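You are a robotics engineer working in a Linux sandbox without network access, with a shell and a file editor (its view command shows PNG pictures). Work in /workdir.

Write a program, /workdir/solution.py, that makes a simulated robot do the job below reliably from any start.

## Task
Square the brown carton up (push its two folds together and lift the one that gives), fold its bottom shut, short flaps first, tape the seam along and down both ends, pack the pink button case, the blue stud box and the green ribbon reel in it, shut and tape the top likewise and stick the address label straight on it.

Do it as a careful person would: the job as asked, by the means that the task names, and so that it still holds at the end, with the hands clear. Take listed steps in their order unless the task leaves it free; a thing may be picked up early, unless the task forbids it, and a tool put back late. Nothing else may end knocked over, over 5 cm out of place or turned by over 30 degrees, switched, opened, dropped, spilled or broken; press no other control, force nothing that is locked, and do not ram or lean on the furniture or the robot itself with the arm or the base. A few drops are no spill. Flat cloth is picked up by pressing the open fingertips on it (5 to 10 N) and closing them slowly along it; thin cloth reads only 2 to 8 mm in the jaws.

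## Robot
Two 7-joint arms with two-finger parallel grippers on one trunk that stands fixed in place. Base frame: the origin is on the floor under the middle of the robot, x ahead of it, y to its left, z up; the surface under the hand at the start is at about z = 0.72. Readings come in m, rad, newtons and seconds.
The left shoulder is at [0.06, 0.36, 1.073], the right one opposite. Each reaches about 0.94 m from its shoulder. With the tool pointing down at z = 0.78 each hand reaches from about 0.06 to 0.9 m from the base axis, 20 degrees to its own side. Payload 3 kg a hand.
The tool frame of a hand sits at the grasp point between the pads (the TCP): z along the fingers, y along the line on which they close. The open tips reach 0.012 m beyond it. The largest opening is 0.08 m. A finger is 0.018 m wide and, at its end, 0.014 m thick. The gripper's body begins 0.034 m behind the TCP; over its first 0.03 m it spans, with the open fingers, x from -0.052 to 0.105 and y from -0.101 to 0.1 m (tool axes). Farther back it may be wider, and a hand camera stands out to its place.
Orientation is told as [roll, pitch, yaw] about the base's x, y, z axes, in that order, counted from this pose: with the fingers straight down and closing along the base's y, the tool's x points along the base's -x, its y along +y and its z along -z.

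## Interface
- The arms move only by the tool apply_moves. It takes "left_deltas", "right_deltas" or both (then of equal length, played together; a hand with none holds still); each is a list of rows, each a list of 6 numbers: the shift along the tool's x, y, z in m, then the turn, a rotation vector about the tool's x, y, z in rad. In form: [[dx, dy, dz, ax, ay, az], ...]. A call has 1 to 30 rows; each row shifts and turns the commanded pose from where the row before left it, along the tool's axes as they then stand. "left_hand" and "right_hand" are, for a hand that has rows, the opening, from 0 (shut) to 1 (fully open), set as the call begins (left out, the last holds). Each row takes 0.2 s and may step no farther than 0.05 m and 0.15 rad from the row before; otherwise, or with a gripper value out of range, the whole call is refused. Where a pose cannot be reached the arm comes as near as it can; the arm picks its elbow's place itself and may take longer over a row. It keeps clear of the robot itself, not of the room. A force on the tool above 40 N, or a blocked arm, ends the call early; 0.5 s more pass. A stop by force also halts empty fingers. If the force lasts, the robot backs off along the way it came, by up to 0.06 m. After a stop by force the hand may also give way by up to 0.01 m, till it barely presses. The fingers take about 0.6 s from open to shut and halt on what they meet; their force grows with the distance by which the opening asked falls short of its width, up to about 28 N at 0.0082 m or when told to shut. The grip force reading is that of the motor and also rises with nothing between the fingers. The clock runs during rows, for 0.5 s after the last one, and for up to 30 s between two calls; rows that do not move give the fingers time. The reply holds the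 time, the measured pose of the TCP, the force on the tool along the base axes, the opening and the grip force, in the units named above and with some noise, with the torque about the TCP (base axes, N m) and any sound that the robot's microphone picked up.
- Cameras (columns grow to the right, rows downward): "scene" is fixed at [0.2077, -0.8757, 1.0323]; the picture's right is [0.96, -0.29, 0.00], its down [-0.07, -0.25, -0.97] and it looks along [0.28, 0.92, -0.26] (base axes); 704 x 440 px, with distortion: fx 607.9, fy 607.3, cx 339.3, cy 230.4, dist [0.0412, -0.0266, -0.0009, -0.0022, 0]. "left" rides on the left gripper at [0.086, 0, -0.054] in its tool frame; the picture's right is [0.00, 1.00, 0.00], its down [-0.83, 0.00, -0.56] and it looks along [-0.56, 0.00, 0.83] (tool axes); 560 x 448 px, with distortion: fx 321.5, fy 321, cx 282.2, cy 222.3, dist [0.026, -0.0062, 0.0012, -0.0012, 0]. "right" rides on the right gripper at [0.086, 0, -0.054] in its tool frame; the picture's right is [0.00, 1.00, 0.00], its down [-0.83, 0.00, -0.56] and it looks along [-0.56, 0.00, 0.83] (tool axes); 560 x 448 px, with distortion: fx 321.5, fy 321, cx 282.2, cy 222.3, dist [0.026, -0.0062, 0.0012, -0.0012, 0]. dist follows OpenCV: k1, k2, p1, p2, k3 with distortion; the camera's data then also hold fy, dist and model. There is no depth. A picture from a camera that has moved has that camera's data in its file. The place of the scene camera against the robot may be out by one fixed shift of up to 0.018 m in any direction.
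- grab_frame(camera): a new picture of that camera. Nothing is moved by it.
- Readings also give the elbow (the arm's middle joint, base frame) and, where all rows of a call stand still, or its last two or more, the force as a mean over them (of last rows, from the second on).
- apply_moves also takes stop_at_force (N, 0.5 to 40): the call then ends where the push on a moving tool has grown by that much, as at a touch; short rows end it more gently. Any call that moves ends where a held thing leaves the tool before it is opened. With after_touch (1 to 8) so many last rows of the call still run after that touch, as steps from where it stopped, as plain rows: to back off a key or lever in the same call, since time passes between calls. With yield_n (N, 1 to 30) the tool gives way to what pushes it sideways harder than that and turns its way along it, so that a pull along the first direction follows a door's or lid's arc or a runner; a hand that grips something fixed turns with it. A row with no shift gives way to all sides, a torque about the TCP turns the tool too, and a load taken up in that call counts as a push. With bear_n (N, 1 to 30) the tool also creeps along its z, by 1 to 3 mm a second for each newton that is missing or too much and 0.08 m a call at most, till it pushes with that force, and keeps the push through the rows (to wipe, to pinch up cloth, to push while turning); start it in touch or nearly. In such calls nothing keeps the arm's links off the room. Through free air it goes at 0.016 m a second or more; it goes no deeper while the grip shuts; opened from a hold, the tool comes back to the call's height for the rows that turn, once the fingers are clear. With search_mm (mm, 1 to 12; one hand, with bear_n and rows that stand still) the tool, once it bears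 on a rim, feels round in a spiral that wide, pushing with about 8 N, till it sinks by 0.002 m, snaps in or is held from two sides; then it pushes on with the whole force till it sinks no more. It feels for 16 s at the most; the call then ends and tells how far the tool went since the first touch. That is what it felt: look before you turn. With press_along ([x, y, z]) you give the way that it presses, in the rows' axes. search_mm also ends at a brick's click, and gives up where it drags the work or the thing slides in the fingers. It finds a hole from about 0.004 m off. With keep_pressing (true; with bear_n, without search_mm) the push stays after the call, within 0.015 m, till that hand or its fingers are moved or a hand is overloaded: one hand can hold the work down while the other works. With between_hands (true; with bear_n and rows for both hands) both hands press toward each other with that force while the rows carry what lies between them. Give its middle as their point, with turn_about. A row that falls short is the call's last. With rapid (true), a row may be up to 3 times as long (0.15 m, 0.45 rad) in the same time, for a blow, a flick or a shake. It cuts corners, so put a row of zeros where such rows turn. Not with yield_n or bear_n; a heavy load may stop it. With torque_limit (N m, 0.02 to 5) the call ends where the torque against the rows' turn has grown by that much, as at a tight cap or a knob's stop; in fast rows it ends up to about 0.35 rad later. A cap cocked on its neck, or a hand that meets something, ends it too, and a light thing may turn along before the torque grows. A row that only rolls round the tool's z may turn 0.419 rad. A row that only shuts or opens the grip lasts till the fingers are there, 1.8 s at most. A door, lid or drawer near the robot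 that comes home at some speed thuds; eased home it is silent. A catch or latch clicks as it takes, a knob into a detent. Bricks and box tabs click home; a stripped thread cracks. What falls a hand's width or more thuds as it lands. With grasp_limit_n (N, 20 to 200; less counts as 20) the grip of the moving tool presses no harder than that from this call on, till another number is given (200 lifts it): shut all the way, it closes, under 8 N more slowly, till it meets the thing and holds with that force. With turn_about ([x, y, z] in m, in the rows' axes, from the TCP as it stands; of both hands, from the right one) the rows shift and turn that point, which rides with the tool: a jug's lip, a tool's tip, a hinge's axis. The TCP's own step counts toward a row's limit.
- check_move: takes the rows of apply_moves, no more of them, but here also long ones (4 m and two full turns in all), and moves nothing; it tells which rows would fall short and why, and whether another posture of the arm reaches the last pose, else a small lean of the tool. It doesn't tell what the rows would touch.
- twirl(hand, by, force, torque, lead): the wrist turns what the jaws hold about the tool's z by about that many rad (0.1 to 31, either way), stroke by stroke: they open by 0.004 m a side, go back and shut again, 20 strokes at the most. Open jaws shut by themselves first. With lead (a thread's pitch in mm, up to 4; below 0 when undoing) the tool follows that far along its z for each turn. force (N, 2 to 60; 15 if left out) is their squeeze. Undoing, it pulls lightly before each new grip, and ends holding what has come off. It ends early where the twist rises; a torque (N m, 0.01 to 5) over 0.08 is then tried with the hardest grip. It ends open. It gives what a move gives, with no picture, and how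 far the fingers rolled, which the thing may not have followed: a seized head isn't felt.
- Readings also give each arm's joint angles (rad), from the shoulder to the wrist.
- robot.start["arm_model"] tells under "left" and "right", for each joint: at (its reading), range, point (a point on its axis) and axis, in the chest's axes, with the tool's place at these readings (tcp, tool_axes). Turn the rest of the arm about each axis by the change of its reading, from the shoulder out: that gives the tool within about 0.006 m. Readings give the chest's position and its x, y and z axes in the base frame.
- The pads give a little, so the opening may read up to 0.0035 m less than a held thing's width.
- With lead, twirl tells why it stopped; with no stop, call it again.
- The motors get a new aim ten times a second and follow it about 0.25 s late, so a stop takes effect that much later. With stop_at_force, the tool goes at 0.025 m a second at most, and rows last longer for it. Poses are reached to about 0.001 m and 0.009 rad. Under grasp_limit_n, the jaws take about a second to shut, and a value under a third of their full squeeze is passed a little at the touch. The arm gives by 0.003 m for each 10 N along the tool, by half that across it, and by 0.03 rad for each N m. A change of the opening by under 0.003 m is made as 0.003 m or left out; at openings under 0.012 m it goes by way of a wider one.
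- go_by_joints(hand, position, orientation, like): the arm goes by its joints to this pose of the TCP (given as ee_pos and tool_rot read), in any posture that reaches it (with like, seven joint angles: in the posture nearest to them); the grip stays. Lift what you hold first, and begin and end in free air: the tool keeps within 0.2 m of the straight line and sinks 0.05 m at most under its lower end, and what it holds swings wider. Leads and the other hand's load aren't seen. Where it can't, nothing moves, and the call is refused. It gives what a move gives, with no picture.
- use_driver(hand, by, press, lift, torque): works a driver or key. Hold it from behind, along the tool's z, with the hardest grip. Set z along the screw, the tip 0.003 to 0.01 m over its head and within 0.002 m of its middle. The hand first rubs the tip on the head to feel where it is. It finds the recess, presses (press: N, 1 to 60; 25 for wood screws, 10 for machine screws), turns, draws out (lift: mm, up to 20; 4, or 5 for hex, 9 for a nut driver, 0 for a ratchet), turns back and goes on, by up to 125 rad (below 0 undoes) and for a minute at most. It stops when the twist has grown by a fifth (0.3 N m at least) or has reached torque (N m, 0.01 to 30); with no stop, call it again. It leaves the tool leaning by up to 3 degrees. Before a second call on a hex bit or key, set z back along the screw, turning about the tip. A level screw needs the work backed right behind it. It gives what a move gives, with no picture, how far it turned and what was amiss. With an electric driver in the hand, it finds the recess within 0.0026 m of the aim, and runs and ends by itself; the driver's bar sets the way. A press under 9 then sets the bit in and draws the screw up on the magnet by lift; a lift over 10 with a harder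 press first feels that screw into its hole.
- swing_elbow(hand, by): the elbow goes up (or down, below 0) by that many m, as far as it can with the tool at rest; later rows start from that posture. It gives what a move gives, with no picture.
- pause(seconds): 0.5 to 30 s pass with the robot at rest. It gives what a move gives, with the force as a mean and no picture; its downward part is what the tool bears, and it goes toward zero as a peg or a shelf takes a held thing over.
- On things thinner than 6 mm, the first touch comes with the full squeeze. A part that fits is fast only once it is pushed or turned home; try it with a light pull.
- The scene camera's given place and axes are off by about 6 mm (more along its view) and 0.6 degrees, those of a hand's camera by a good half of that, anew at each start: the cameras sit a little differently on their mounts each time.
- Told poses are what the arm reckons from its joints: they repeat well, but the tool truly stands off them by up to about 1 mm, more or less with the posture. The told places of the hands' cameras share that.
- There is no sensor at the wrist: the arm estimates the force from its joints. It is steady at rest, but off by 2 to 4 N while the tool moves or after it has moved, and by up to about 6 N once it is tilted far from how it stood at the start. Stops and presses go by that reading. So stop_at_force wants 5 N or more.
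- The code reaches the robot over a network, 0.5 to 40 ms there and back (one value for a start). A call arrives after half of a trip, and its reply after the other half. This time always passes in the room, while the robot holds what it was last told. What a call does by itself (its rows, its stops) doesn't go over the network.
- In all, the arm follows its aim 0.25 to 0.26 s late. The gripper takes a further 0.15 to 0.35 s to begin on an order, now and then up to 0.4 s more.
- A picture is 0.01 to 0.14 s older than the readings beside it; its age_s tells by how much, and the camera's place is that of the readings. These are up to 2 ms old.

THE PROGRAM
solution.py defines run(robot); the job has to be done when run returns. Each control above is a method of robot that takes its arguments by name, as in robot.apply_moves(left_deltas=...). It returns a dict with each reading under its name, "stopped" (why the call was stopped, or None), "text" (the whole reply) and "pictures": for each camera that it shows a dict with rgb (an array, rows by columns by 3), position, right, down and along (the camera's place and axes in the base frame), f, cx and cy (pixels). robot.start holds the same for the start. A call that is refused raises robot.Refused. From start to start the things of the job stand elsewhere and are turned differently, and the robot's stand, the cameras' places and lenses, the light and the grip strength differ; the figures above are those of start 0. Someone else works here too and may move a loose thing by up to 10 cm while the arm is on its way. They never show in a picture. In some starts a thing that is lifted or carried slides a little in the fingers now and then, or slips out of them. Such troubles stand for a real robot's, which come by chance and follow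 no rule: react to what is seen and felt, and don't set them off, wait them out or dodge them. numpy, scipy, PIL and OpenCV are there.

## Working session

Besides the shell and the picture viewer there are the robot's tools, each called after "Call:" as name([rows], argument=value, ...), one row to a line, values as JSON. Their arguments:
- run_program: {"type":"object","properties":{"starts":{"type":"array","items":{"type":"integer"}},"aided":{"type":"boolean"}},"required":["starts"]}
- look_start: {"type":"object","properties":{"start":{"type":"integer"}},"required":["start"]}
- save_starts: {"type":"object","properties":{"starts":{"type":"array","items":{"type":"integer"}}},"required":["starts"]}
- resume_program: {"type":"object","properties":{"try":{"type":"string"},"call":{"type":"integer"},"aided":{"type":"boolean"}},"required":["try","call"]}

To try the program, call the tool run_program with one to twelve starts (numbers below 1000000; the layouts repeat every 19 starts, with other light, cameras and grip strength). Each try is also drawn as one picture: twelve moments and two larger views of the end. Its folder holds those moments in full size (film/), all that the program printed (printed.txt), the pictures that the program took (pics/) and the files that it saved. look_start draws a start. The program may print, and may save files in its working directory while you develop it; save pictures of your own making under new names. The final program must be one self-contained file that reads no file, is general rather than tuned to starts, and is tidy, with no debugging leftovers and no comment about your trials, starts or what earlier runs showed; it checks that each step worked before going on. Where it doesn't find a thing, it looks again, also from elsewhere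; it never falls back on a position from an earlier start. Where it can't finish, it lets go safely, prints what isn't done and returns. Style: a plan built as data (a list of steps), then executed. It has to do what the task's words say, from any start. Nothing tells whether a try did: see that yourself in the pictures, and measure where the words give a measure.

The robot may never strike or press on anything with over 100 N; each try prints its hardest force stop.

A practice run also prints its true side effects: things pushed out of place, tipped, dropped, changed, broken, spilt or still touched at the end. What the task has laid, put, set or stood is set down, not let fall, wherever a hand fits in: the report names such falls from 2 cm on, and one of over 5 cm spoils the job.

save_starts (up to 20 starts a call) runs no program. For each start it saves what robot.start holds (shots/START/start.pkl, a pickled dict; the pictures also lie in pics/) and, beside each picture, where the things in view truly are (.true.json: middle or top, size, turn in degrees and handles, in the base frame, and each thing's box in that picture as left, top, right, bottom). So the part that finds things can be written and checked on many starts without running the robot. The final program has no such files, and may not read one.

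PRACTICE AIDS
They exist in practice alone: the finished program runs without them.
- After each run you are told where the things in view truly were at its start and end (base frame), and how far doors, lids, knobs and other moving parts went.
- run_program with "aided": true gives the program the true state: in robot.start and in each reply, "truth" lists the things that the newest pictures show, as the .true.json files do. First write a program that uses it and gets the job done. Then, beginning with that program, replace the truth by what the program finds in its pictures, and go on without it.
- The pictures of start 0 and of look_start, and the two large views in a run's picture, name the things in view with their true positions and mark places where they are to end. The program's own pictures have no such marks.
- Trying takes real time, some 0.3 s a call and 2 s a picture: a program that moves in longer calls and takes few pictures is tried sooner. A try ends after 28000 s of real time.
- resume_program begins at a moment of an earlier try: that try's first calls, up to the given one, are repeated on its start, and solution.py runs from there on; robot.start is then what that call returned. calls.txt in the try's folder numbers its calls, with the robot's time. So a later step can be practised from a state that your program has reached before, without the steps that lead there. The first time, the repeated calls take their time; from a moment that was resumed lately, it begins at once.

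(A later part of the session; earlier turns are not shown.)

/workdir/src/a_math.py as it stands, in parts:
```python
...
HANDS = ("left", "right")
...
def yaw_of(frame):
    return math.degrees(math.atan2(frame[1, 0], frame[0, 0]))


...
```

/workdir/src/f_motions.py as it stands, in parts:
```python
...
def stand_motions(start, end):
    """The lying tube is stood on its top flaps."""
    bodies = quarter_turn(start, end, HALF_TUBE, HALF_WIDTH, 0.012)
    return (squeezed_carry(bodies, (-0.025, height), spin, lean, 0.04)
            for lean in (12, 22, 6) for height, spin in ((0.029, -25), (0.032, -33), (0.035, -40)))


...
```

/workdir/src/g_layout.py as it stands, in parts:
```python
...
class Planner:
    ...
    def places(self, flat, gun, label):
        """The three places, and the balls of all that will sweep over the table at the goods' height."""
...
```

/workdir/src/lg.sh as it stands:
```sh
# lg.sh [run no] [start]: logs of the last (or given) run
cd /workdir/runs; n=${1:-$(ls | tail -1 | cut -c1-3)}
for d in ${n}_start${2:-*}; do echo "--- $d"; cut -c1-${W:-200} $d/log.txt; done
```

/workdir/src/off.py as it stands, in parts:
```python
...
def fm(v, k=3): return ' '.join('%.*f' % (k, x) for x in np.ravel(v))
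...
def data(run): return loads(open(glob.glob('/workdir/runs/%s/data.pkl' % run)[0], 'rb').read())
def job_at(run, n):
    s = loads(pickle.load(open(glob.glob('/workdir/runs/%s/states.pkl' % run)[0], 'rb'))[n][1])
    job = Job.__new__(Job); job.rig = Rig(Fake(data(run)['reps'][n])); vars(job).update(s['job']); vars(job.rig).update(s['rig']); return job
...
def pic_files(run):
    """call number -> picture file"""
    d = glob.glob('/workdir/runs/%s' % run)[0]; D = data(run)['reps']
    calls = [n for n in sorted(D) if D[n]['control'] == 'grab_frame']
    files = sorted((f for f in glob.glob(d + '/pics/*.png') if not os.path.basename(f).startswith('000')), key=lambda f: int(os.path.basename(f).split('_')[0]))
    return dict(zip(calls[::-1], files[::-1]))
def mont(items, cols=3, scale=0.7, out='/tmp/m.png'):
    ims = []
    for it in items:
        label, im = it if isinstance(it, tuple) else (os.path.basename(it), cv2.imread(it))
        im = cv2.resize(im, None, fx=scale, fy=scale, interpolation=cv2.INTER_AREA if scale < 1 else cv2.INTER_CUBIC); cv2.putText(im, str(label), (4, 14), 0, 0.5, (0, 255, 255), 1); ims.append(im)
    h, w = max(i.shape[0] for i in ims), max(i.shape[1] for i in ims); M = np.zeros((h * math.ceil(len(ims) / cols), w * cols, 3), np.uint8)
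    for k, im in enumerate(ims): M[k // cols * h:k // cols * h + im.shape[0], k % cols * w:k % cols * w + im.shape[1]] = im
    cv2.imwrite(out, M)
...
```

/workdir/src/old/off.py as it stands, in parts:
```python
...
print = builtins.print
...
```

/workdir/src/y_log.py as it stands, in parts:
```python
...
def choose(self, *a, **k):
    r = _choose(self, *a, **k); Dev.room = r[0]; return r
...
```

Call:
run_program(starts=[1,4,12,14,16,18], aided=true)

```text
start 1: the program ran to its end; ended at 964 s after 529 calls; force stops 0; side effects: none; picture: runs/087_start1/film.png
truly, at the start (base frame, m): pink button case middle [0.371, 0.165, 0.735], turned 65.0 degrees; brown carton inside top [0.39, -0.116, 0.793], turned -76.0 degrees; blue stud box middle [0.483, 0.107, 0.736], turned 115.0 degrees; green ribbon reel middle [0.608, -0.098, 0.734], turned -102.0 degrees; address label middle [0.631, 0.156, 0.795], turned -110.0 degrees; label feeder middle [0.656, 0.147, 0.757], turned -110.0 degrees; brown carton back wall middle [0.465, -0.242, 0.731], turned to 178.0 degrees (shut 90.0, open 0.0); brown carton back top flap middle [0.546, -0.221, 0.731], turned to 0.0 degrees (shut 90.0, open 0.0); red tape gun middle [0.504, -0.43, 0.749], turned 3.0 degrees; brown carton back bottom flap middle [0.384, -0.262, 0.731], turned to 0.0 degrees (shut 90.0, open 0.0); brown carton front top flap middle [0.512, -0.086, 0.722], turned to 0.0 degrees (shut 90.0, open 0.0); brown carton front bottom flap middle [0.35, -0.126, 0.722], turned to 0.0 degrees (shut 90.0, open 0.0); brown carton left wall middle [0.422, -0.072, 0.728], turned to 2.0 degrees (shut 90.0, open 0.0); brown carton left top flap middle [0.5, -0.053, 0.728], turned to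 0.0 degrees (shut 90.0, open 0.0); brown carton left bottom flap middle [0.345, -0.091, 0.728], turned to 0.0 degrees (shut 90.0, open 0.0); leaflet middle [0.793, -0.16, 0.853], turned -90.0 degrees
truly, at the end (base frame, m): brown carton middle [0.49, -0.168, 0.77], turned -108.0 degrees; address label middle [0.398, -0.138, 0.82], turned 163.0 degrees; brown carton right top flap middle [0.399, -0.214, 0.814], turned to 90.0 degrees (shut 90.0, open 0.0); red tape gun middle [0.504, -0.43, 0.749], turned 3.0 degrees; brown carton right wall middle [0.389, -0.248, 0.77], turned to 89.0 degrees (shut 90.0, open 0.0); brown carton front top flap middle [0.456, -0.157, 0.818], turned to 90.3 degrees (shut 90.0, open 0.0); blue thread cone middle [0.552, -0.61, 0.774], turned -90.0 degrees; brown carton back top flap middle [0.387, -0.136, 0.818], turned to 90.2 degrees (shut 90.0, open 0.0); rubber pad middle [0.462, -0.572, 0.724], turned -90.0 degrees
truly, parts that move: brown carton back wall turns from 90 (shut) to 0 (open) degrees: 178 at the start, 47.6 to 178 on the way, 91 at the end; brown carton back top flap turns from 90 (shut) to 0 (open) degrees: 0 at the start, -103.1 to 90.3 on the way, 90.2 at the end; brown carton back bottom flap turns from 90 (shut) to 0 (open) degrees: 0 at the start, 0 to 90.6 on the way, 90 at the end; brown carton front top flap turns from 90 (shut) to 0 (open) degrees: 0 at the start, -101.9 to 90.3 on the way, 90.3 at the end; brown carton front bottom flap turns from 90 (shut) to 0 (open) degrees: 0 at the start, 0 to 90.6 on the way, 90 at the end; brown carton left wall turns from 90 (shut) to 0 (open) degrees: 2 at the start, 2 to 132.4 on the way, 89 at the end; brown carton left top flap turns from 90 (shut) to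 0 (open) degrees: 0 at the start, 0 to 142.2 on the way, 90 at the end; brown carton left bottom flap turns from 90 (shut) to 0 (open) degrees: 0 at the start, 0 to 161.7 on the way, 89.7 at the end

start 4: the program ran to its end; ended at 384 s after 209 calls; force stops 2, the hardest at 40 N; side effects: tape gun is still touched; picture: runs/087_start4/film.png
truly, at the start (base frame, m): brown carton middle [0.477, -0.091, 0.722], turned -113.0 degrees; pink button case middle [0.377, 0.191, 0.735], turned -152.0 degrees; brown carton inside top [0.439, -0.074, 0.793], turned -113.0 degrees; blue stud box middle [0.482, 0.138, 0.736], turned 89.0 degrees; green ribbon reel middle [0.657, 0.01, 0.734], turned -70.0 degrees; address label middle [0.639, 0.155, 0.795], turned -91.0 degrees; brown carton back top flap middle [0.499, -0.252, 0.731], turned to 0.0 degrees (shut 90.0, open 0.0); brown carton front top flap middle [0.554, -0.123, 0.722], turned to 0.0 degrees (shut 90.0, open 0.0); brown carton left top flap middle [0.565, -0.09, 0.728], turned to 0.0 degrees (shut 90.0, open 0.0); brown carton back wall middle [0.422, -0.219, 0.731], turned to 178.0 degrees (shut 90.0, open 0.0); leaflet middle [0.793, -0.16, 0.853], turned -90.0 degrees; brown carton left wall middle [0.491, -0.058, 0.728], turned to 2.0 degrees (shut 90.0, open 0.0); red tape gun middle [0.505, -0.428, 0.749], turned 8.0 degrees; label feeder middle [0.665, 0.155, 0.757], turned -91.0 degrees; brown carton back bottom flap middle [0.345, -0.186, 0.731], turned to 0.0 degrees (shut 90.0, open 0.0); brown carton front bottom flap middle [0.4, -0.058, 0.722], turned to 0.0 degrees (shut 90.0, open 0.0)
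truly, at the end (base frame, m): brown carton middle [0.356, -0.091, 0.839], turned -110.0 degrees; blue stud box middle [0.52, 0.141, 0.736], turned 65.0 degrees; green ribbon reel middle [0.642, 0.025, 0.734], turned -70.0 degrees; address label middle [0.639, 0.155, 0.795], turned -91.0 degrees; red tape gun middle [0.392, -0.183, 1.133], turned 96.0 degrees; brown carton left bottom flap middle [0.446, -0.052, 0.879], turned to 96.0 degrees (shut 90.0, open 0.0); brown carton front bottom flap middle [0.383, -0.101, 0.908], turned to 53.4 degrees (shut 90.0, open 0.0); brown carton back bottom flap middle [0.461, -0.138, 0.909], turned to 53.1 degrees (shut 90.0, open 0.0); brown carton left wall middle [0.46, -0.02, 0.839], turned to 87.2 degrees (shut 90.0, open 0.0); brown carton right bottom flap middle [0.398, -0.187, 0.879], turned to 97.4 degrees (shut 90.0, open 0.0); brown carton back wall middle [0.488, -0.148, 0.839], turned to 92.8 degrees (shut 90.0, open 0.0); brown carton left top flap middle [0.46, -0.02, 0.759], turned to -0.0 degrees (shut 90.0, open 0.0); brown carton front top flap middle [0.357, -0.092, 0.755], turned to 1.3 degrees (shut 90.0, open 0.0); brown carton back top flap middle [0.487, -0.147, 0.755], turned to 1.4 degrees (shut 90.0, open 0.0); label feeder middle [0.665, 0.155, 0.757], turned -91.0 degrees; leaflet middle [0.793, -0.16, 0.853], turned -90.0 degrees
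truly, parts that move: brown carton back top flap turns from 90 (shut) to 0 (open) degrees: 0 at the start, -0.1 to 2.3 on the way, 1.4 at the end; brown carton front top flap turns from 90 (shut) to 0 (open) degrees: 0 at the start, 0 to 2.7 on the way, 1.3 at the end; brown carton left top flap turns from 90 (shut) to 0 (open) degrees: 0 at the start, 0 to 0 on the way, -0 at the end; brown carton back wall turns from 90 (shut) to 0 (open) degrees: 178 at the start, 46.4 to 178 on the way, 92.8 at the end; brown carton left wall turns from 90 (shut) to 0 (open) degrees: 2 at the start, 2 to 133.6 on the way, 87.2 at the end; brown carton back bottom flap turns from 90 (shut) to 0 (open) degrees: 0 at the start, 0 to 90.7 on the way, 53.1 at the end; brown carton front bottom flap turns from 90 (shut) to 0 (open) degrees: 0 at the start, 0 to 90.9 on the way, 53.4 at the end; brown carton left bottom flap turns from 90 (shut) to 0 (open) degrees: 0 at the start, 0 to 159.8 on the way, 96 at the end

start 12: the program ran to its end; ended at 187 s after 102 calls; force stops 1, the hardest at 41 N; side effects: carton back top is still touched; picture: runs/087_start12/film.png
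truly, at the start (base frame, m): brown carton middle [0.501, -0.203, 0.722], turned -77.0 degrees; pink button case middle [0.421, 0.045, 0.735], turned 63.0 degrees; brown carton inside top [0.46, -0.212, 0.793], turned -77.0 degrees; blue stud box middle [0.571, 0.022, 0.736], turned 23.0 degrees; green ribbon reel middle [0.675, -0.128, 0.734], turned -11.0 degrees; address label middle [0.696, 0.031, 0.795], turned -89.0 degrees; brown carton back bottom flap middle [0.45, -0.358, 0.731], turned to 0.0 degrees (shut 90.0, open 0.0); brown carton back wall middle [0.532, -0.339, 0.731], turned to 178.0 degrees (shut 90.0, open 0.0); red tape gun middle [0.539, -0.528, 0.749], turned 5.0 degrees; brown carton back top flap middle [0.614, -0.321, 0.731], turned to 0.0 degrees (shut 90.0, open 0.0); brown carton front bottom flap middle [0.419, -0.221, 0.722], turned to 0.0 degrees (shut 90.0, open 0.0); brown carton left bottom flap middle [0.415, -0.186, 0.728], turned to 0.0 degrees (shut 90.0, open 0.0); brown carton left wall middle [0.493, -0.169, 0.728], turned to 2.0 degrees (shut 90.0, open 0.0); brown carton front top flap middle [0.583, -0.184, 0.722], turned to 0.0 degrees (shut 90.0, open 0.0); label feeder middle [0.722, 0.031, 0.757], turned -89.0 degrees; brown carton left top flap middle [0.571, -0.151, 0.728], turned to 0.0 degrees (shut 90.0, open 0.0)
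truly, at the end (base frame, m): brown carton middle [0.533, -0.156, 0.723], turned -87.0 degrees; pink button case middle [0.406, 0.06, 0.735], turned 92.0 degrees; blue stud box middle [0.571, 0.022, 0.736], turned 23.0 degrees; address label middle [0.696, 0.031, 0.795], turned -89.0 degrees; brown carton right bottom flap middle [0.463, -0.304, 0.786], turned to 1.3 degrees (shut 90.0, open 0.0); brown carton back wall middle [0.541, -0.231, 0.845], turned to 122.6 degrees (shut 90.0, open 0.0); brown carton back bottom flap middle [0.458, -0.236, 0.848], turned to -0.5 degrees (shut 90.0, open 0.0); brown carton back top flap middle [0.624, -0.227, 0.837], turned to 8.8 degrees (shut 90.0, open 0.0); brown carton left wall middle [0.531, -0.087, 0.785], turned to 57.4 degrees (shut 90.0, open 0.0); brown carton right wall middle [0.543, -0.3, 0.783], turned to 57.4 degrees (shut 90.0, open 0.0); brown carton left top flap middle [0.611, -0.082, 0.783], turned to -1.1 degrees (shut 90.0, open 0.0); brown carton left bottom flap middle [0.452, -0.092, 0.788], turned to 1.2 degrees (shut 90.0, open 0.0); brown carton front top flap middle [0.617, -0.152, 0.722], turned to 1.9 degrees (shut 90.0, open 0.0); brown carton right top flap middle [0.623, -0.297, 0.78], turned to -2.1 degrees (shut 90.0, open 0.0); brown carton front bottom flap middle [0.449, -0.161, 0.726], turned to 0.3 degrees (shut 90.0, open 0.0); red tape gun middle [0.539, -0.528, 0.749], turned 5.0 degrees
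truly, parts that move: brown carton back bottom flap turns from 90 (shut) to 0 (open) degrees: 0 at the start, -0.5 to 0 on the way, -0.5 at the end; brown carton back wall turns from 90 (shut) to 0 (open) degrees: 178 at the start, 46 to 178 on the way, 122.6 at the end; brown carton back top flap turns from 90 (shut) to 0 (open) degrees: 0 at the start, 0 to 8.8 on the way, 8.8 at the end; brown carton front bottom flap turns from 90 (shut) to 0 (open) degrees: 0 at the start, 0 to 0.3 on the way, 0.3 at the end; brown carton left bottom flap turns from 90 (shut) to 0 (open) degrees: 0 at the start, 0 to 1.2 on the way, 1.2 at the end; brown carton left wall turns from 90 (shut) to 0 (open) degrees: 2 at the start, 2 to 134 on the way, 57.4 at the end; brown carton front top flap turns from 90 (shut) to 0 (open) degrees: 0 at the start, 0 to 1.9 on the way, 1.9 at the end; brown carton left top flap turns from 90 (shut) to 0 (open) degrees: 0 at the start, -1.1 to 0 on the way, -1.1 at the end

start 14: the program ran to its end; ended at 264 s after 129 calls; force stops 1, the hardest at 52 N; side effects: carton left top is still touched; picture: runs/087_start14/film.png
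truly, at the start (base frame, m): brown carton middle [0.427, -0.12, 0.722], turned -90.0 degrees; pink button case middle [0.354, 0.155, 0.735], turned -18.0 degrees; brown carton inside top [0.385, -0.12, 0.793], turned -90.0 degrees; blue stud box middle [0.476, 0.058, 0.736], turned 97.0 degrees; green ribbon reel middle [0.59, -0.143, 0.734], turned -70.0 degrees; address label middle [0.557, 0.095, 0.795], turned -90.0 degrees; brown carton back top flap middle [0.511, -0.26, 0.731], turned to 0.0 degrees (shut 90.0, open 0.0); brown carton back wall middle [0.427, -0.26, 0.731], turned to 178.0 degrees (shut 90.0, open 0.0); label feeder middle [0.583, 0.095, 0.757], turned -90.0 degrees; brown carton back bottom flap middle [0.343, -0.26, 0.731], turned to 0.0 degrees (shut 90.0, open 0.0); red tape gun middle [0.461, -0.476, 0.749], turned 10.0 degrees; brown carton front top flap middle [0.511, -0.12, 0.722], turned to 0.0 degrees (shut 90.0, open 0.0); leaflet middle [0.743, -0.21, 0.853], turned -90.0 degrees; brown carton left top flap middle [0.507, -0.085, 0.728], turned to 0.0 degrees (shut 90.0, open 0.0); brown carton left wall middle [0.427, -0.085, 0.728], turned to 2.0 degrees (shut 90.0, open 0.0); brown carton front bottom flap middle [0.343, -0.12, 0.722], turned to 0.0 degrees (shut 90.0, open 0.0)
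truly, at the end (base frame, m): brown carton middle [0.466, -0.127, 0.723], turned -87.0 degrees; pink button case middle [0.354, 0.155, 0.735], turned -18.0 degrees; blue stud box middle [0.461, 0.073, 0.736], turned 157.0 degrees; address label middle [0.557, 0.095, 0.795], turned -90.0 degrees; brown carton back wall middle [0.472, -0.161, 0.863], turned to 103.9 degrees (shut 90.0, open 0.0); brown carton right bottom flap middle [0.396, -0.255, 0.795], turned to 0.8 degrees (shut 90.0, open 0.0); brown carton left wall middle [0.463, -0.037, 0.793], turned to 76.1 degrees (shut 90.0, open 0.0); brown carton back bottom flap middle [0.388, -0.165, 0.865], turned to 0.0 degrees (shut 90.0, open 0.0); brown carton back top flap middle [0.555, -0.156, 0.854], turned to 9.9 degrees (shut 90.0, open 0.0); brown carton right wall middle [0.475, -0.251, 0.793], turned to 76.1 degrees (shut 90.0, open 0.0); brown carton left bottom flap middle [0.383, -0.043, 0.795], turned to 1.1 degrees (shut 90.0, open 0.0); brown carton left top flap middle [0.543, -0.033, 0.791], turned to -0.4 degrees (shut 90.0, open 0.0); brown carton front bottom flap middle [0.383, -0.132, 0.725], turned to 0.2 degrees (shut 90.0, open 0.0); brown carton front top flap middle [0.55, -0.123, 0.722], turned to 1.7 degrees (shut 90.0, open 0.0); label feeder middle [0.583, 0.095, 0.757], turned -90.0 degrees; leaflet middle [0.743, -0.21, 0.853], turned -90.0 degrees
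truly, parts that move: brown carton back top flap turns from 90 (shut) to 0 (open) degrees: 0 at the start, 0 to 9.9 on the way, 9.9 at the end; brown carton back wall turns from 90 (shut) to 0 (open) degrees: 178 at the start, 45.7 to 178 on the way, 103.9 at the end; brown carton back bottom flap turns from 90 (shut) to 0 (open) degrees: 0 at the start, 0 to 0 on the way, 0 at the end; brown carton front top flap turns from 90 (shut) to 0 (open) degrees: 0 at the start, 0 to 1.7 on the way, 1.7 at the end; brown carton left top flap turns from 90 (shut) to 0 (open) degrees: 0 at the start, -0.4 to 0 on the way, -0.4 at the end; brown carton left wall turns from 90 (shut) to 0 (open) degrees: 2 at the start, 2 to 134.3 on the way, 76.1 at the end; brown carton front bottom flap turns from 90 (shut) to 0 (open) degrees: 0 at the start, 0 to 0.2 on the way, 0.2 at the end; brown carton left bottom flap turns from 90 (shut) to 0 (open) degrees: 0 at the start, 0 to 1.1 on the way, 1.1 at the end

start 16: the program ran to its end; ended at 948 s after 523 calls; force stops 0; side effects: none; picture: runs/087_start16/film.png
truly, at the start (base frame, m): brown carton middle [0.397, -0.105, 0.722], turned -84.0 degrees; pink button case middle [0.308, 0.106, 0.735], turned -179.0 degrees; brown carton inside top [0.356, -0.11, 0.793], turned -84.0 degrees; blue stud box middle [0.413, 0.121, 0.736], turned 164.0 degrees; green ribbon reel middle [0.577, 0.012, 0.734], turned -59.0 degrees; address label middle [0.585, 0.147, 0.795], turned -80.0 degrees; leaflet middle [0.743, -0.16, 0.853], turned -90.0 degrees; label feeder middle [0.611, 0.152, 0.757], turned -80.0 degrees; brown carton back top flap middle [0.496, -0.235, 0.731], turned to 0.0 degrees (shut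 90.0, open 0.0); red tape gun middle [0.463, -0.451, 0.749], turned 2.0 degrees; brown carton back wall middle [0.413, -0.244, 0.731], turned to 178.0 degrees (shut 90.0, open 0.0); brown carton front top flap middle [0.481, -0.096, 0.722], turned to 0.0 degrees (shut 90.0, open 0.0); brown carton left top flap middle [0.473, -0.062, 0.728], turned to 0.0 degrees (shut 90.0, open 0.0); red thread cone middle [0.582, -0.568, 0.774], turned -90.0 degrees; brown carton back bottom flap middle [0.33, -0.254, 0.731], turned to 0.0 degrees (shut 90.0, open 0.0); brown carton left wall middle [0.394, -0.07, 0.728], turned to 2.0 degrees (shut 90.0, open 0.0)
truly, at the end (base frame, m): brown carton middle [0.474, -0.182, 0.77], turned -106.0 degrees; address label middle [0.38, -0.158, 0.821], turned 165.0 degrees; brown carton right top flap middle [0.385, -0.232, 0.814], turned to 89.6 degrees (shut 90.0, open 0.0); red tape gun middle [0.463, -0.453, 0.749], turned 2.0 degrees; brown carton right wall middle [0.376, -0.266, 0.77], turned to 89.2 degrees (shut 90.0, open 0.0); brown carton front top flap middle [0.44, -0.172, 0.819], turned to 88.5 degrees (shut 90.0, open 0.0); blue thread cone middle [0.502, -0.61, 0.774], turned -90.0 degrees; brown carton back top flap middle [0.37, -0.154, 0.819], turned to 88.4 degrees (shut 90.0, open 0.0); red thread cone middle [0.582, -0.568, 0.774], turned -90.0 degrees; rubber pad middle [0.412, -0.572, 0.724], turned -90.0 degrees
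truly, parts that move: brown carton back top flap turns from 90 (shut) to 0 (open) degrees: 0 at the start, -102.2 to 89.8 on the way, 88.4 at the end; brown carton back wall turns from 90 (shut) to 0 (open) degrees: 178 at the start, 45.2 to 178 on the way, 90.8 at the end; brown carton front top flap turns from 90 (shut) to 0 (open) degrees: 0 at the start, -102.4 to 89.9 on the way, 88.5 at the end; brown carton left top flap turns from 90 (shut) to 0 (open) degrees: 0 at the start, 0 to 142.1 on the way, 89.6 at the end; brown carton back bottom flap turns from 90 (shut) to 0 (open) degrees: 0 at the start, 0 to 90.6 on the way, 90 at the end; brown carton left wall turns from 90 (shut) to 0 (open) degrees: 2 at the start, 2 to 134.8 on the way, 89.2 at the end; brown carton left bottom flap turns from 90 (shut) to 0 (open) degrees: 0 at the start, 0 to 161.1 on the way, 89.7 at the end; brown carton front bottom flap turns from 90 (shut) to 0 (open) degrees: 0 at the start, 0 to 90.7 on the way, 90 at the end

start 18: the program ran to its end; ended at 324 s after 187 calls; force stops 0; side effects: tape gun is still touched; picture: runs/087_start18/film.png
truly, at the start (base frame, m): brown carton middle [0.376, -0.201, 0.722], turned -56.0 degrees; pink button case middle [0.363, 0.0, 0.735], turned 105.0 degrees; brown carton inside top [0.341, -0.225, 0.793], turned -56.0 degrees; blue stud box middle [0.45, 0.062, 0.736], turned -97.0 degrees; green ribbon reel middle [0.546, -0.101, 0.734], turned -62.0 degrees; address label middle [0.538, 0.064, 0.795], turned -90.0 degrees; label feeder middle [0.564, 0.064, 0.757], turned -90.0 degrees; brown carton back top flap middle [0.524, -0.269, 0.731], turned to 0.0 degrees (shut 90.0, open 0.0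); brown carton back wall middle [0.455, -0.316, 0.731], turned to 178.0 degrees (shut 90.0, open 0.0); leaflet middle [0.746, -0.242, 0.853], turned -91.0 degrees; red tape gun middle [0.45, -0.548, 0.749], turned 5.0 degrees; brown carton back bottom flap middle [0.386, -0.364, 0.731], turned to 0.0 degrees (shut 90.0, open 0.0); brown carton left top flap middle [0.422, -0.127, 0.728], turned to 0.0 degrees (shut 90.0, open 0.0); red thread cone middle [0.582, -0.668, 0.774], turned -90.0 degrees; brown carton front top flap middle [0.445, -0.153, 0.722], turned to 0.0 degrees (shut 90.0, open 0.0); brown carton front bottom flap middle [0.306, -0.248, 0.722], turned to 0.0 degrees (shut 90.0, open 0.0)
truly, at the end (base frame, m): brown carton middle [0.334, -0.22, 0.839], turned -107.0 degrees; pink button case middle [0.303, 0.045, 0.735], turned 105.0 degrees; blue stud box middle [0.421, 0.089, 0.736], turned -73.0 degrees; green ribbon reel middle [0.561, -0.101, 0.734], turned -62.0 degrees; address label middle [0.538, 0.064, 0.795], turned -90.0 degrees; red tape gun middle [0.448, -0.548, 0.936], turned 5.0 degrees; rubber pad middle [0.412, -0.672, 0.724], turned -90.0 degrees; blue thread cone middle [0.502, -0.71, 0.774], turned -90.0 degrees; brown carton right wall middle [0.371, -0.343, 0.839], turned to 90.1 degrees (shut 90.0, open 0.0); red thread cone middle [0.582, -0.668, 0.774], turned -90.0 degrees; brown carton right bottom flap middle [0.381, -0.309, 0.879], turned to 97.6 degrees (shut 90.0, open 0.0); rubber pad middle [0.337, -0.72, 0.724], turned -90.0 degrees; rubber pad middle [0.417, -0.76, 0.724], turned -90.0 degrees; yellow thread cone middle [0.582, -0.753, 0.774], turned -90.0 degrees; brown carton back bottom flap middle [0.444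, -0.254, 0.909], turned to 53.1 degrees (shut 90.0, open 0.0); brown carton back wall middle [0.471, -0.262, 0.839], turned to 89.9 degrees (shut 90.0, open 0.0)
truly, parts that move: brown carton back top flap turns from 90 (shut) to 0 (open) degrees: 0 at the start, -0.2 to 1.1 on the way, 1.1 at the end; brown carton back wall turns from 90 (shut) to 0 (open) degrees: 178 at the start, 45.5 to 178 on the way, 89.9 at the end; brown carton back bottom flap turns from 90 (shut) to 0 (open) degrees: 0 at the start, 0 to 90.8 on the way, 53.1 at the end; brown carton left top flap turns from 90 (shut) to 0 (open) degrees: 0 at the start, 0 to 0 on the way, 0 at the end; brown carton front top flap turns from 90 (shut) to 0 (open) degrees: 0 at the start, 0 to 1.2 on the way, 1.2 at the end; brown carton front bottom flap turns from 90 (shut) to 0 (open) degrees: 0 at the start, 0 to 90.6 on the way, 52.9 at the end; brown carton left wall turns from 90 (shut) to 0 (open) degrees: 2 at the start, 2 to 134.5 on the way, 90.1 at the end; brown carton left bottom flap turns from 90 (shut) to 0 (open) degrees: 0 at the start, 0 to 161 on the way, 96.8 at the end
```

```bash
cd /workdir; W=150 bash src/lg.sh 087 1 | sed -n '/== 9/,$p'; for s in 4 12 14 18; do W=170 bash src/lg.sh 087 $s | tail -9; done
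```

```text
== 9 @195 t=369 (509s) put the tape gun back
   see 210 carton off -1 -1 0.6 97 97 / 90 90 [87.7, 87.7, 92.3]
== 10 @210 t=393 (549s) set the carton straight
   room 216 74
   [217] l p=0.471 0.002 0.861 e=-0.1 -0.4 -0.0 F=-0.8 0.0 1.5 g=0.0598
   [217] r p=0.374 -0.282 0.861 e=-0.9 0.1 0.5 F=1.3 1.1 0.4 g=0.0598
   [220] l p=0.465 -0.013 0.861 e=-1.0 -0.3 -0.0 F=-0.9 -0.3 1.6 g=0.0598
   [220] r p=0.380 -0.267 0.861 e=-0.0 -0.2 0.5 F=0.1 -0.2 0.4 g=0.0598
   (221 red tape gun 0.503 -0.430 0.949 3.0 -> 0.503 -0.430 0.749 3.0 t0)
      wall [87.7] ('0.349 -0.113 0.839', -108.0, 90) []
   [222] l p=0.463 -0.025 0.860 e=2.6 4.6 -0.5 F=2.7 10.8 2.4 g=0.0598
   [222] r p=0.384 -0.255 0.861 e=-1.3 -4.1 0.3 F=-3.8 -10.7 -0.3 g=0.0598
      wall [87.7] ('0.348 -0.114 0.839', -107.0, 90) []
   [224] l p=0.463 -0.025 0.865 e=2.8 4.5 -0.3 F=3.1 11.9 2.3 g=0.0598
   [224] r p=0.385 -0.255 0.865 e=-0.7 -4.0 -0.2 F=-3.5 -10.9 -0.9 g=0.0598
      wall [87.7] ('0.348 -0.115 0.839', -107.0, 90) []
   [226] l p=0.464 -0.023 0.864 e=2.3 4.4 -0.8 F=2.7 12.0 1.5 g=0.0598
   [226] r p=0.400 -0.257 0.865 e=-1.3 -4.3 0.5 F=-3.6 -12.0 -0.6 g=0.0598
      wall [87.7] ('0.349 -0.118 0.839', -103.0, 90) []
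   [228] l p=0.464 -0.021 0.865 e=1.4 4.6 -0.1 F=2.8 12.1 1.6 g=0.0598
   [228] r p=0.416 -0.258 0.865 e=-0.9 -4.1 -0.1 F=-3.5 -13.6 -0.9 g=0.0598
      wall [87.7] ('0.349 -0.121 0.839', -99.0, 90) []
   [230] l p=0.465 -0.019 0.864 e=1.7 4.6 -0.8 F=1.7 11.1 1.4 g=0.0598
   [230] r p=0.432 -0.259 0.866 e=-0.7 -4.4 0.6 F=-2.1 -12.0 -1.0 g=0.0598
      wall [87.7] ('0.349 -0.126 0.839', -95.0, 90) []
   [232] l p=0.465 -0.018 0.864 e=1.3 5.0 -0.6 F=0.8 11.7 1.8 g=0.0598
   [232] r p=0.448 -0.259 0.866 e=-0.5 -4.0 0.7 F=-1.8 -12.9 -1.6 g=0.0598
      wall [87.7] ('0.348 -0.132 0.839', -91.0, 90) ['0.491 -0.141 0.839']
   [234] l p=0.465 -0.018 0.864 e=0.2 4.3 -0.8 F=0.2 12.2 1.8 g=0.0598
   [234] r p=0.465 -0.259 0.865 e=0.4 -4.2 0.2 F=-0.8 -12.0 -0.3 g=0.0598
      wall [87.7] ('0.349 -0.140 0.839', -87.0, 90) ['0.493 -0.138 0.839']
   [236] l p=0.465 -0.017 0.860 e=0.4 4.5 -0.7 F=0.1 12.5 1.9 g=0.0598
   [236] r p=0.465 -0.259 0.861 e=0.5 -3.9 0.4 F=-1.0 -13.0 0.3 g=0.0598
      wall [87.7] ('0.349 -0.139 0.839', -87.0, 90) ['0.493 -0.137 0.839']
   [238] l p=0.464 -0.009 0.860 e=-0.3 -0.7 -0.7 F=-0.4 -0.3 2.4 g=0.0598
   [238] r p=0.464 -0.268 0.861 e=-0.6 0.3 -0.1 F=-1.8 0.1 0.5 g=0.0598
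      wall [87.7] ('0.349 -0.140 0.839', -87.0, 90) ['0.493 -0.138 0.839']
   [240] l p=0.465 0.014 0.960 e=0.0 0.2 -0.9 F=-0.2 -0.3 0.9 g=0.0598
   [240] r p=0.464 -0.291 0.961 e=-0.5 -0.1 -0.0 F=-0.8 -0.7 -1.0 g=0.0598
   room 244 42
   [245] l p=0.407 -0.051 1.105 e=-0.0 -0.3 0.0 F=-0.3 -0.8 0.3 g=0.0799
   [245] r p=0.407 -0.227 1.106 e=-0.0 -0.2 0.5 F=-0.5 0.4 -0.2 g=0.0799
   see 247 carton off -37 -0 2.2 97 97 / 90 90 [87.7, 87.7, 92.3]
== 11 @247 t=430 (601s) lay it on its side
   see 268 lying carton off 0 1 0.0  [87.7, 87.7]
== 12 @268 t=470 (644s) stand it upright
   see 291 carton off -0 -10 1.2 0 -0 / -0 1 [87.7, 92.3, 87.7]
== 13 @291 t=508 (694s) spread the long top flaps
   see 309 carton off -1 0 0.4 0 -0 / -58 -59 [87.7, 92.3, 87.7]
== 14 @309 t=543 (733s) pack the pink button case
   (332 pink button case 0.371 0.165 0.735 65.0 -> 0.431 -0.095 0.742 -107.0 t0)
   see 333 carton off 0 1 -0.2 0 -0 / -58 -59 [87.7, 92.3, 87.7]
== 15 @333 t=586 (796s) pack the blue stud box
   (355 blue stud box 0.483 0.107 0.736 115.0 -> 0.401 -0.196 0.743 73.0 t0)
   see 356 carton off 1 -1 -0.0 0 -0 / -58 -59 [87.7, 92.3, 87.7]
== 16 @356 t=627 (846s) pack the green ribbon reel
   (379 green ribbon reel 0.623 -0.067 0.734 -102.0 -> 0.417 -0.144 0.772 1.0 t3)
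   see 380 carton off 0 0 -0.0 0 -0 / -58 -59 [87.7, 92.3, 87.7]
== 17 @380 t=669 (906s) fold the short top flaps in
   see 396 carton off -1 -0 -0.1 85 84 / -58 -59 [87.7, 92.3, 87.7]
== 18 @396 t=704 (955s) fold the long top flaps down
   (414 green ribbon reel 0.417 -0.144 0.772 1.0 -> 0.426 -0.146 0.772 1.0 t3)
   (415 pink button case 0.432 -0.096 0.742 -107.0 -> 0.437 -0.097 0.742 -108.0 t0)
   see 415 carton off 7 1 0.3 87 87 / 48 46 [89.0, 91.0, 89.0]
== 19 @415 t=742 (1014s) take the tape gun
   see 421 tape gun off -1 0 0.0  
   (429 red tape gun 0.503 -0.430 0.749 3.0 -> 0.503 -0.429 0.948 3.0 t1)
   grip 429 0.0004 -0.0006 -0.0003 0.0000 0.0090 -0.0016 1
== 20 @429 t=764 (1042s) tape the top
   heard 462 ['snap']
== 21 @465 t=847 (1196s) put the tape gun back
   (480 red tape gun 0.503 -0.429 0.948 3.0 -> 0.504 -0.430 0.749 3.0 t0)
   see 481 carton off 0 -0 0.1 90 90 / 90 90 [89.0, 91.0, 89.0]
== 22 @481 t=874 (1235s) peel the label off
   see 487 label off 0 -0 0.0  
== 23 @498 t=902 (1269s) lay the label on the carton
   (512 address label 0.636 0.154 0.883 -110.0 -> 0.398 -0.138 0.820 163.0 t0)
   see 513 carton off -0 3 -0.4 90 90 / 90 90 [89.0, 91.0, 89.0]
== 24 @513 t=930 (1307s) press the label down
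   see 525 carton off 0 0 0.0 90 90 / 90 90 [89.0, 91.0, 89.0]
== 25 @525 t=958 (1335s) take the hands away
== end @528 t=964 (1340s) cpu 29 {'go_by_joints': 497, 'apply_moves': 638, 'grab_frame': 82, 'pause': 93}
== 7 @157 t=275 (319s) take the tape gun
   see 162 tape gun off 0 -0 0.0  
   (170 red tape gun 0.505 -0.428 0.749 8.0 -> 0.504 -0.428 0.935 8.0 t19)
   grip 170 -0.0011 0.0000 -0.0136 0.0000 0.0070 -0.0004 19
== 8 @170 t=295 (347s) tape the bottom
   TEXT 177 ['the left wrist leant on something, up to 5 N']
   REFUSED 178 go_by_joints: it found no way there; nothing moved right -1.07 1.48 1.85 1.78 0.41 1.26 1.52
Could not tape the bottom: the tape is not cut
== end @208 t=384 (513s) cpu 13 {'go_by_joints': 183, 'apply_moves': 250, 'grab_frame': 31, 'pause': 31}
   (46 pink button case 0.421 0.045 0.735 63.0 -> 0.406 0.060 0.735 92.0 t0)
   see 47 flat carton off 0 0 -0.0  [2.0, 178.0]
   see 65 flat carton off 2 -3 0.0  [2.0, 178.0]
== 3 @65 t=112 (130s) square the carton up
   see 92 squared carton off -1 14 0.0  [90.6, 89.4, 89.4]
== 4 @92 t=167 (201s) stand it bottom up
   STOP 102 stopped in row 29 (left hand): the force on the tool passed its limit at 41 N (the readings are from after the stop); the commanded pose is now the measured o
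Could not stand it bottom up: stopped in row 29 (left hand): the force on the tool passed its limit at 41 N (the readings are from after the stop); the commanded pose is 
== end @102 t=187 (224s) cpu 25 {'go_by_joints': 78, 'apply_moves': 91, 'grab_frame': 17, 'pause': 9}
   see 73 flat carton off 0 0 0.0  [2.0, 178.0, 2.0]
   see 88 flat carton off 2 -1 0.0  [2.0, 178.0]
== 3 @88 t=180 (215s) square the carton up
   room 92 12
   see 117 squared carton off -0 17 0.0  [90.2, 89.8, 89.8]
== 4 @117 t=240 (283s) stand it bottom up
   STOP 129 stopped in row 28 (left hand): the force on the tool passed its limit at 52 N (the readings are from after the stop); the commanded pose is now the measured o
Could not stand it bottom up: stopped in row 28 (left hand): the force on the tool passed its limit at 52 N (the readings are from after the stop); the commanded pose is 
== end @129 t=264 (312s) cpu 42 {'go_by_joints': 104, 'apply_moves': 131, 'grab_frame': 22, 'pause': 8}
== 6 @155 t=266 (311s) fold the long bottom flaps down
   see 173 carton off 1 0 -0.4 97 98 / 53 53 [90.1, 90.1, 89.9]
== 7 @173 t=302 (359s) take the tape gun
   see 179 tape gun off 0 0 -0.0  
   (187 red tape gun 0.450 -0.548 0.749 5.0 -> 0.448 -0.548 0.936 5.0 t18)
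   grip 187 -0.0017 -0.0009 -0.0126 0.0000 0.0110 -0.0017 18
== 8 @187 t=324 (391s) tape the bottom
Could not tape the bottom: the arms find no way to their places
== end @187 t=324 (393s) cpu 14 {'go_by_joints': 144, 'apply_moves': 156, 'grab_frame': 33, 'pause': 41}
```

View /workdir/runs/087_start16/film.png

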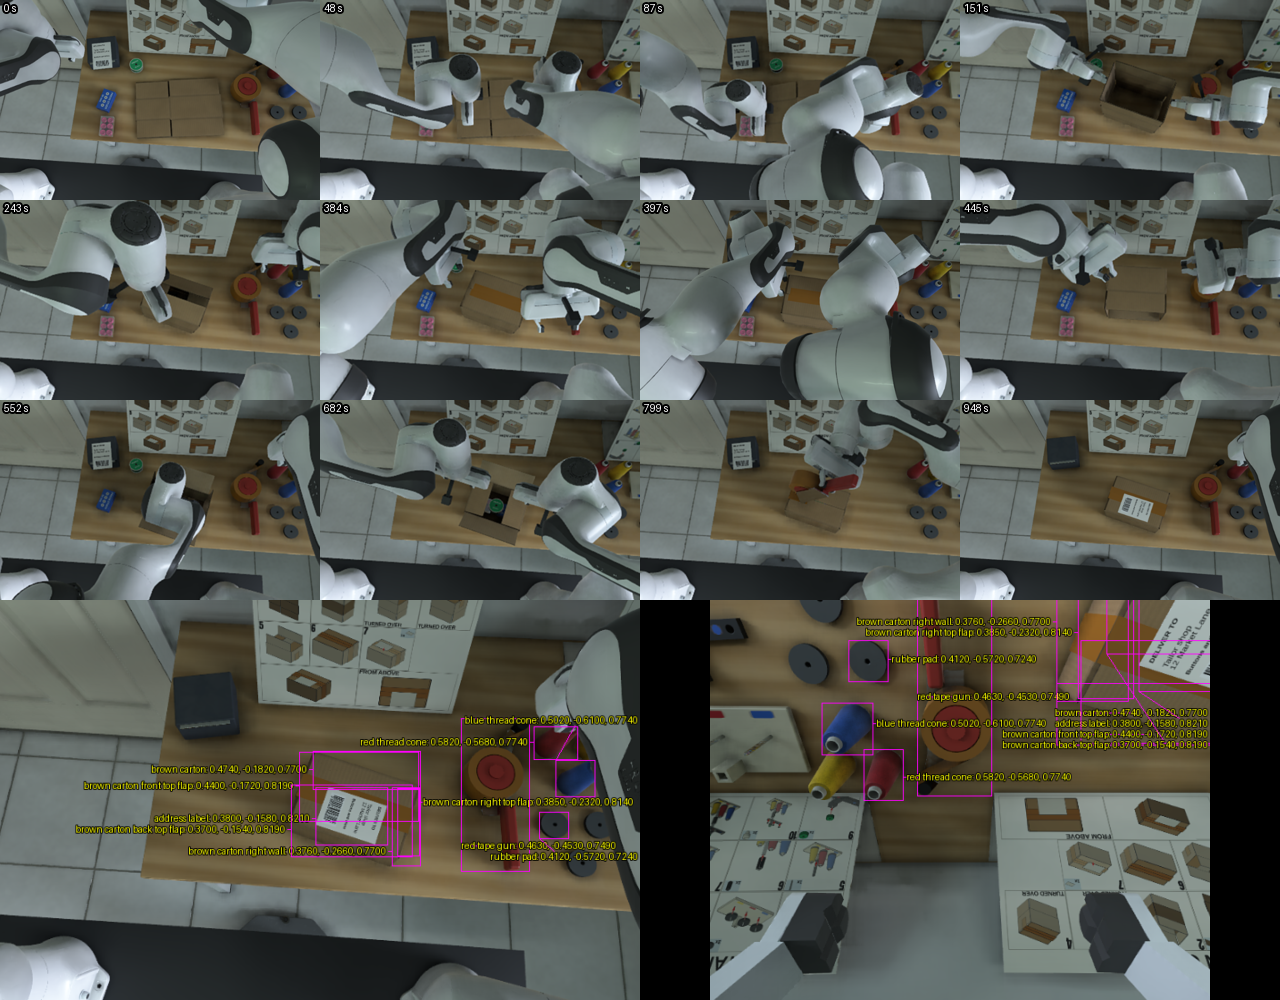

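```bash
cd /workdir; cat > /tmp/a.py <<'E'
exec(open('/workdir/src/off.py').read())
for run,a,b in (('087_start12',92,102),('087_start14',124,129)):
    D=data(run)['reps']
    for n in range(a,b+1):
        r=D[n]; print(n,r['control'][:5],'%.1f'%r['t'],*['%s %s q %s F %s'%(h[0],fm(r[h+'_ee_pos']),fm(r[h+'_joint angles'],2),fm(r[h+'_wrist_force'],0)) for h in HANDS])
    job=job_at(run,{12:92,14:117}[int(run[9:])]); print(fm(job.where['squared carton'][:3,3]),yaw_of(job.where['squared carton']))
    r,g,m=job.rig.choose(stand_motions(job.where['squared carton'],job.places.work)); print(r,g)
    for p in m.legs[0].poses: print({h:fm(x[:3,3]) for h,x in p.items()})
for run,a,b in (('087_start4',165,170),('087_start18',182,187),('087_start1',424,429)):
    D=data(run)['reps']
    for n in range(a,b+1):
        r=D[n]; print(n,r['control'][:5],'%.1f'%r['t'],fm(r['right_ee_pos']),r['right_finger_gap'],r['right_gripper_force'],r['right_wrist_force'],r['right_wrist_torque'])
P=pic_files('087_start4'); Q=pic_files('087_start18'); R=pic_files('087_start1')
mont([('4',cv2.imread(P[170])),('18',cv2.imread(Q[187])),('1',cv2.imread(R[429]))]+[(f[-20:],cv2.imread(f)) for f in sorted(glob.glob('/workdir/runs/087_start12/film/*'))[-3:]],scale=0.8)
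E
python3 /tmp/a.py
```

```text
92 grab_ 166.6 l 0.413 -0.086 1.053 q -1.00 -0.24 1.83 2.03 0.28 1.05 -0.34 F -1 1 -1 r 0.413 -0.292 1.053 q 0.45 -0.60 -0.25 2.68 -0.15 1.03 -0.73 F 0 -0 -0
93 go_by 168.5 l 0.374 -0.087 0.987 q -1.20 -0.23 1.98 2.21 0.95 1.03 -0.26 F 0 2 1 r 0.413 -0.291 1.053 q 0.45 -0.60 -0.25 2.68 -0.15 1.03 -0.73 F 0 -0 -0
94 go_by 170.2 l 0.386 -0.079 0.954 q -1.33 -0.28 2.04 2.38 1.68 1.07 -0.20 F -2 -1 2 r 0.413 -0.291 1.053 q 0.45 -0.60 -0.25 2.68 -0.15 1.03 -0.73 F 2 0 -0
95 go_by 171.8 l 0.435 -0.021 0.919 q -1.49 -0.29 2.15 2.55 2.36 1.07 -0.11 F -2 -0 2 r 0.413 -0.291 1.053 q 0.45 -0.60 -0.25 2.68 -0.15 1.03 -0.73 F 1 1 -1
96 go_by 173.7 l 0.435 -0.021 0.920 q -1.49 -0.28 2.14 2.55 2.36 1.07 -0.11 F -1 -1 2 r 0.430 -0.288 1.014 q 0.88 -0.56 -0.99 2.66 0.39 0.99 -0.37 F -2 0 -2
97 go_by 175.6 l 0.435 -0.021 0.920 q -1.49 -0.28 2.14 2.55 2.36 1.07 -0.11 F -1 -0 2 r 0.451 -0.330 0.920 q 1.36 -0.59 -1.77 2.65 0.84 0.91 0.06 F -0 1 -0
98 apply 178.1 l 0.435 -0.025 0.830 q -1.62 -0.63 2.33 2.49 2.54 1.32 -0.12 F 0 -2 2 r 0.451 -0.327 0.830 q 1.64 -0.81 -2.10 2.57 0.75 0.74 -0.06 F 0 2 -1
99 grab_ 178.1 l 0.435 -0.025 0.830 q -1.62 -0.63 2.33 2.49 2.54 1.32 -0.12 F 0 -2 2 r 0.451 -0.327 0.830 q 1.64 -0.81 -2.10 2.57 0.75 0.74 -0.06 F 0 2 -1
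100 grab_ 178.1 l 0.435 -0.025 0.830 q -1.62 -0.63 2.33 2.49 2.54 1.32 -0.12 F 0 -2 2 r 0.451 -0.327 0.830 q 1.64 -0.81 -2.10 2.57 0.75 0.74 -0.06 F 0 2 -1
101 apply 181.1 l 0.438 -0.052 0.829 q -1.60 -0.65 2.35 2.44 2.59 1.26 -0.09 F -2 12 2 r 0.450 -0.298 0.829 q 1.67 -0.84 -2.07 2.61 0.82 0.66 -0.09 F -1 -11 -2
102 apply 187.3 l 0.563 -0.139 0.902 q -2.22 -1.10 2.45 1.24 1.69 1.92 1.71 F -0 -3 5 r 0.461 -0.341 0.885 q 1.68 -0.57 -2.13 2.53 0.92 1.06 1.45 F -1 1 -2
0.471 -0.174 0.720 3.0000000000000004
0.02065525919621944 {'left': array([-1.5769, -0.2541,  2.2287,  2.5482,  2.3535,  1.0465, -0.1367]), 'right': array([ 1.3611, -0.5732, -1.7719,  2.6453,  0.8631,  0.9214,  0.0423])}
{'left': '0.435 -0.021 0.920', 'right': '0.451 -0.330 0.920'}
{'left': '0.435 -0.021 0.920', 'right': '0.451 -0.330 0.920'}
{'left': '0.435 -0.021 0.920', 'right': '0.451 -0.330 0.920'}
{'left': '0.435 -0.025 0.830', 'right': '0.451 -0.326 0.830'}
124 go_by 252.4 l 0.341 0.026 0.922 q -1.04 0.49 1.61 2.79 2.46 0.69 -0.90 F -3 -0 3 r 0.427 -0.315 0.922 q 1.03 0.38 -1.40 2.68 1.46 1.71 -0.41 F -0 2 -0
125 apply 255.5 l 0.342 0.022 0.832 q -0.52 0.65 0.99 2.70 2.40 0.86 -1.10 F -3 0 3 r 0.357 -0.279 0.832 q 0.79 0.56 -1.01 2.80 1.63 1.75 -0.69 F -0 2 0
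126 grab_ 255.5 l 0.342 0.022 0.832 q -0.52 0.65 0.99 2.70 2.40 0.86 -1.10 F -3 0 3 r 0.357 -0.279 0.832 q 0.79 0.56 -1.01 2.80 1.63 1.75 -0.69 F -0 2 0
127 grab_ 255.5 l 0.342 0.022 0.832 q -0.52 0.65 0.99 2.70 2.40 0.86 -1.10 F -3 0 3 r 0.357 -0.279 0.832 q 0.79 0.56 -1.01 2.80 1.63 1.75 -0.69 F -0 2 0
128 apply 258.4 l 0.344 -0.005 0.832 q -0.45 0.69 0.99 2.64 2.48 0.84 -1.14 F -4 14 7 r 0.357 -0.252 0.832 q 0.87 0.51 -0.99 2.83 1.72 1.69 -0.67 F 0 -13 -1
129 apply 264.5 l 0.466 -0.077 0.907 q -0.35 0.80 0.99 2.08 0.86 0.79 1.51 F 0 -2 9 r 0.404 -0.300 0.893 q 0.78 0.43 -1.11 2.61 1.31 1.75 0.97 F 2 1 -1
0.378 -0.127 0.720 3.0000000000000004
0.021377917167643028 {'left': array([-1.0402,  0.4839,  1.6146,  2.7883,  2.4571,  0.6906, -0.8974]), 'right': array([ 1.0629,  0.4356, -1.4359,  2.6846,  1.4822,  1.7541, -0.4051])}
{'left': '0.342 0.026 0.922', 'right': '0.426 -0.314 0.922'}
{'left': '0.342 0.026 0.922', 'right': '0.358 -0.283 0.922'}
{'left': '0.342 0.026 0.922', 'right': '0.358 -0.283 0.922'}
{'left': '0.342 0.022 0.832', 'right': '0.358 -0.279 0.832'}
165 grab_ 287.5 0.468 -0.451 0.769 0.0499 0.0 [0.6, -0.1, 0.6] [-0.08, 0.09, -0.12]
166 apply 289.4 0.467 -0.451 0.748 0.0499 0.0 [-0.2, 0.9, 1.4] [-0.07, 0.02, -0.02]
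167 apply 291.0 0.467 -0.451 0.748 0.0218 21.5 [0.2, 1.1, 1.8] [-0.15, 0.24, -0.03]
168 pause 292.6 0.467 -0.451 0.748 0.0218 21.4 [-0.9, 1.5, 1.5] [-0.19, -0.21, 0.09]
169 apply 295.3 0.467 -0.451 0.949 0.0218 22.1 [1.3, 0.5, -5.0] [-0.02, 0.45, -0.21]
170 grab_ 295.3 0.467 -0.451 0.949 0.0218 22.1 [1.3, 0.5, -5.0] [-0.02, 0.45, -0.21]
182 grab_ 316.2 0.411 -0.569 0.769 0.0499 0.2 [0.3, -1.3, -0.9] [0.07, 0.07, 0.02]
183 apply 318.2 0.411 -0.569 0.748 0.0499 0.1 [-0.7, -0.6, 1.3] [0.22, -0.14, 0.07]
184 apply 320.0 0.411 -0.569 0.748 0.0221 19.9 [-0.6, -1.4, 1.3] [0.06, -0.4, -0.07]
185 pause 321.6 0.411 -0.569 0.748 0.0221 20.1 [-3.5, -0.7, 6.1] [0.46, -0.05, 0.14]
186 apply 324.3 0.411 -0.570 0.949 0.0221 20.1 [2.3, -2.8, -4.7] [0.22, 0.48, -0.05]
187 grab_ 324.3 0.411 -0.570 0.949 0.0221 20.1 [2.3, -2.8, -4.7] [0.22, 0.48, -0.05]
424 grab_ 755.8 0.464 -0.450 0.769 0.05 0.1 [-1.1, -0.1, -0.4] [0.15, -0.27, 0.04]
425 apply 757.7 0.464 -0.449 0.749 0.05 0.2 [-0.2, -0.2, 0.6] [0.14, -0.19, 0.06]
426 apply 759.4 0.463 -0.450 0.748 0.0218 39.2 [-0.9, -0.1, 0.3] [0.03, -0.25, 0.02]
427 pause 760.9 0.463 -0.450 0.748 0.0218 39.2 [-1.4, -0.6, 2.0] [0.22, 0.0, 0.17]
428 apply 763.6 0.463 -0.449 0.948 0.0218 39.3 [-0.5, 1.1, -4.1] [-0.14, 0.07, 0.01]
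429 grab_ 763.6 0.463 -0.449 0.948 0.0218 39.3 [-0.5, 1.1, -4.1] [-0.14, 0.07, 0.01]
```

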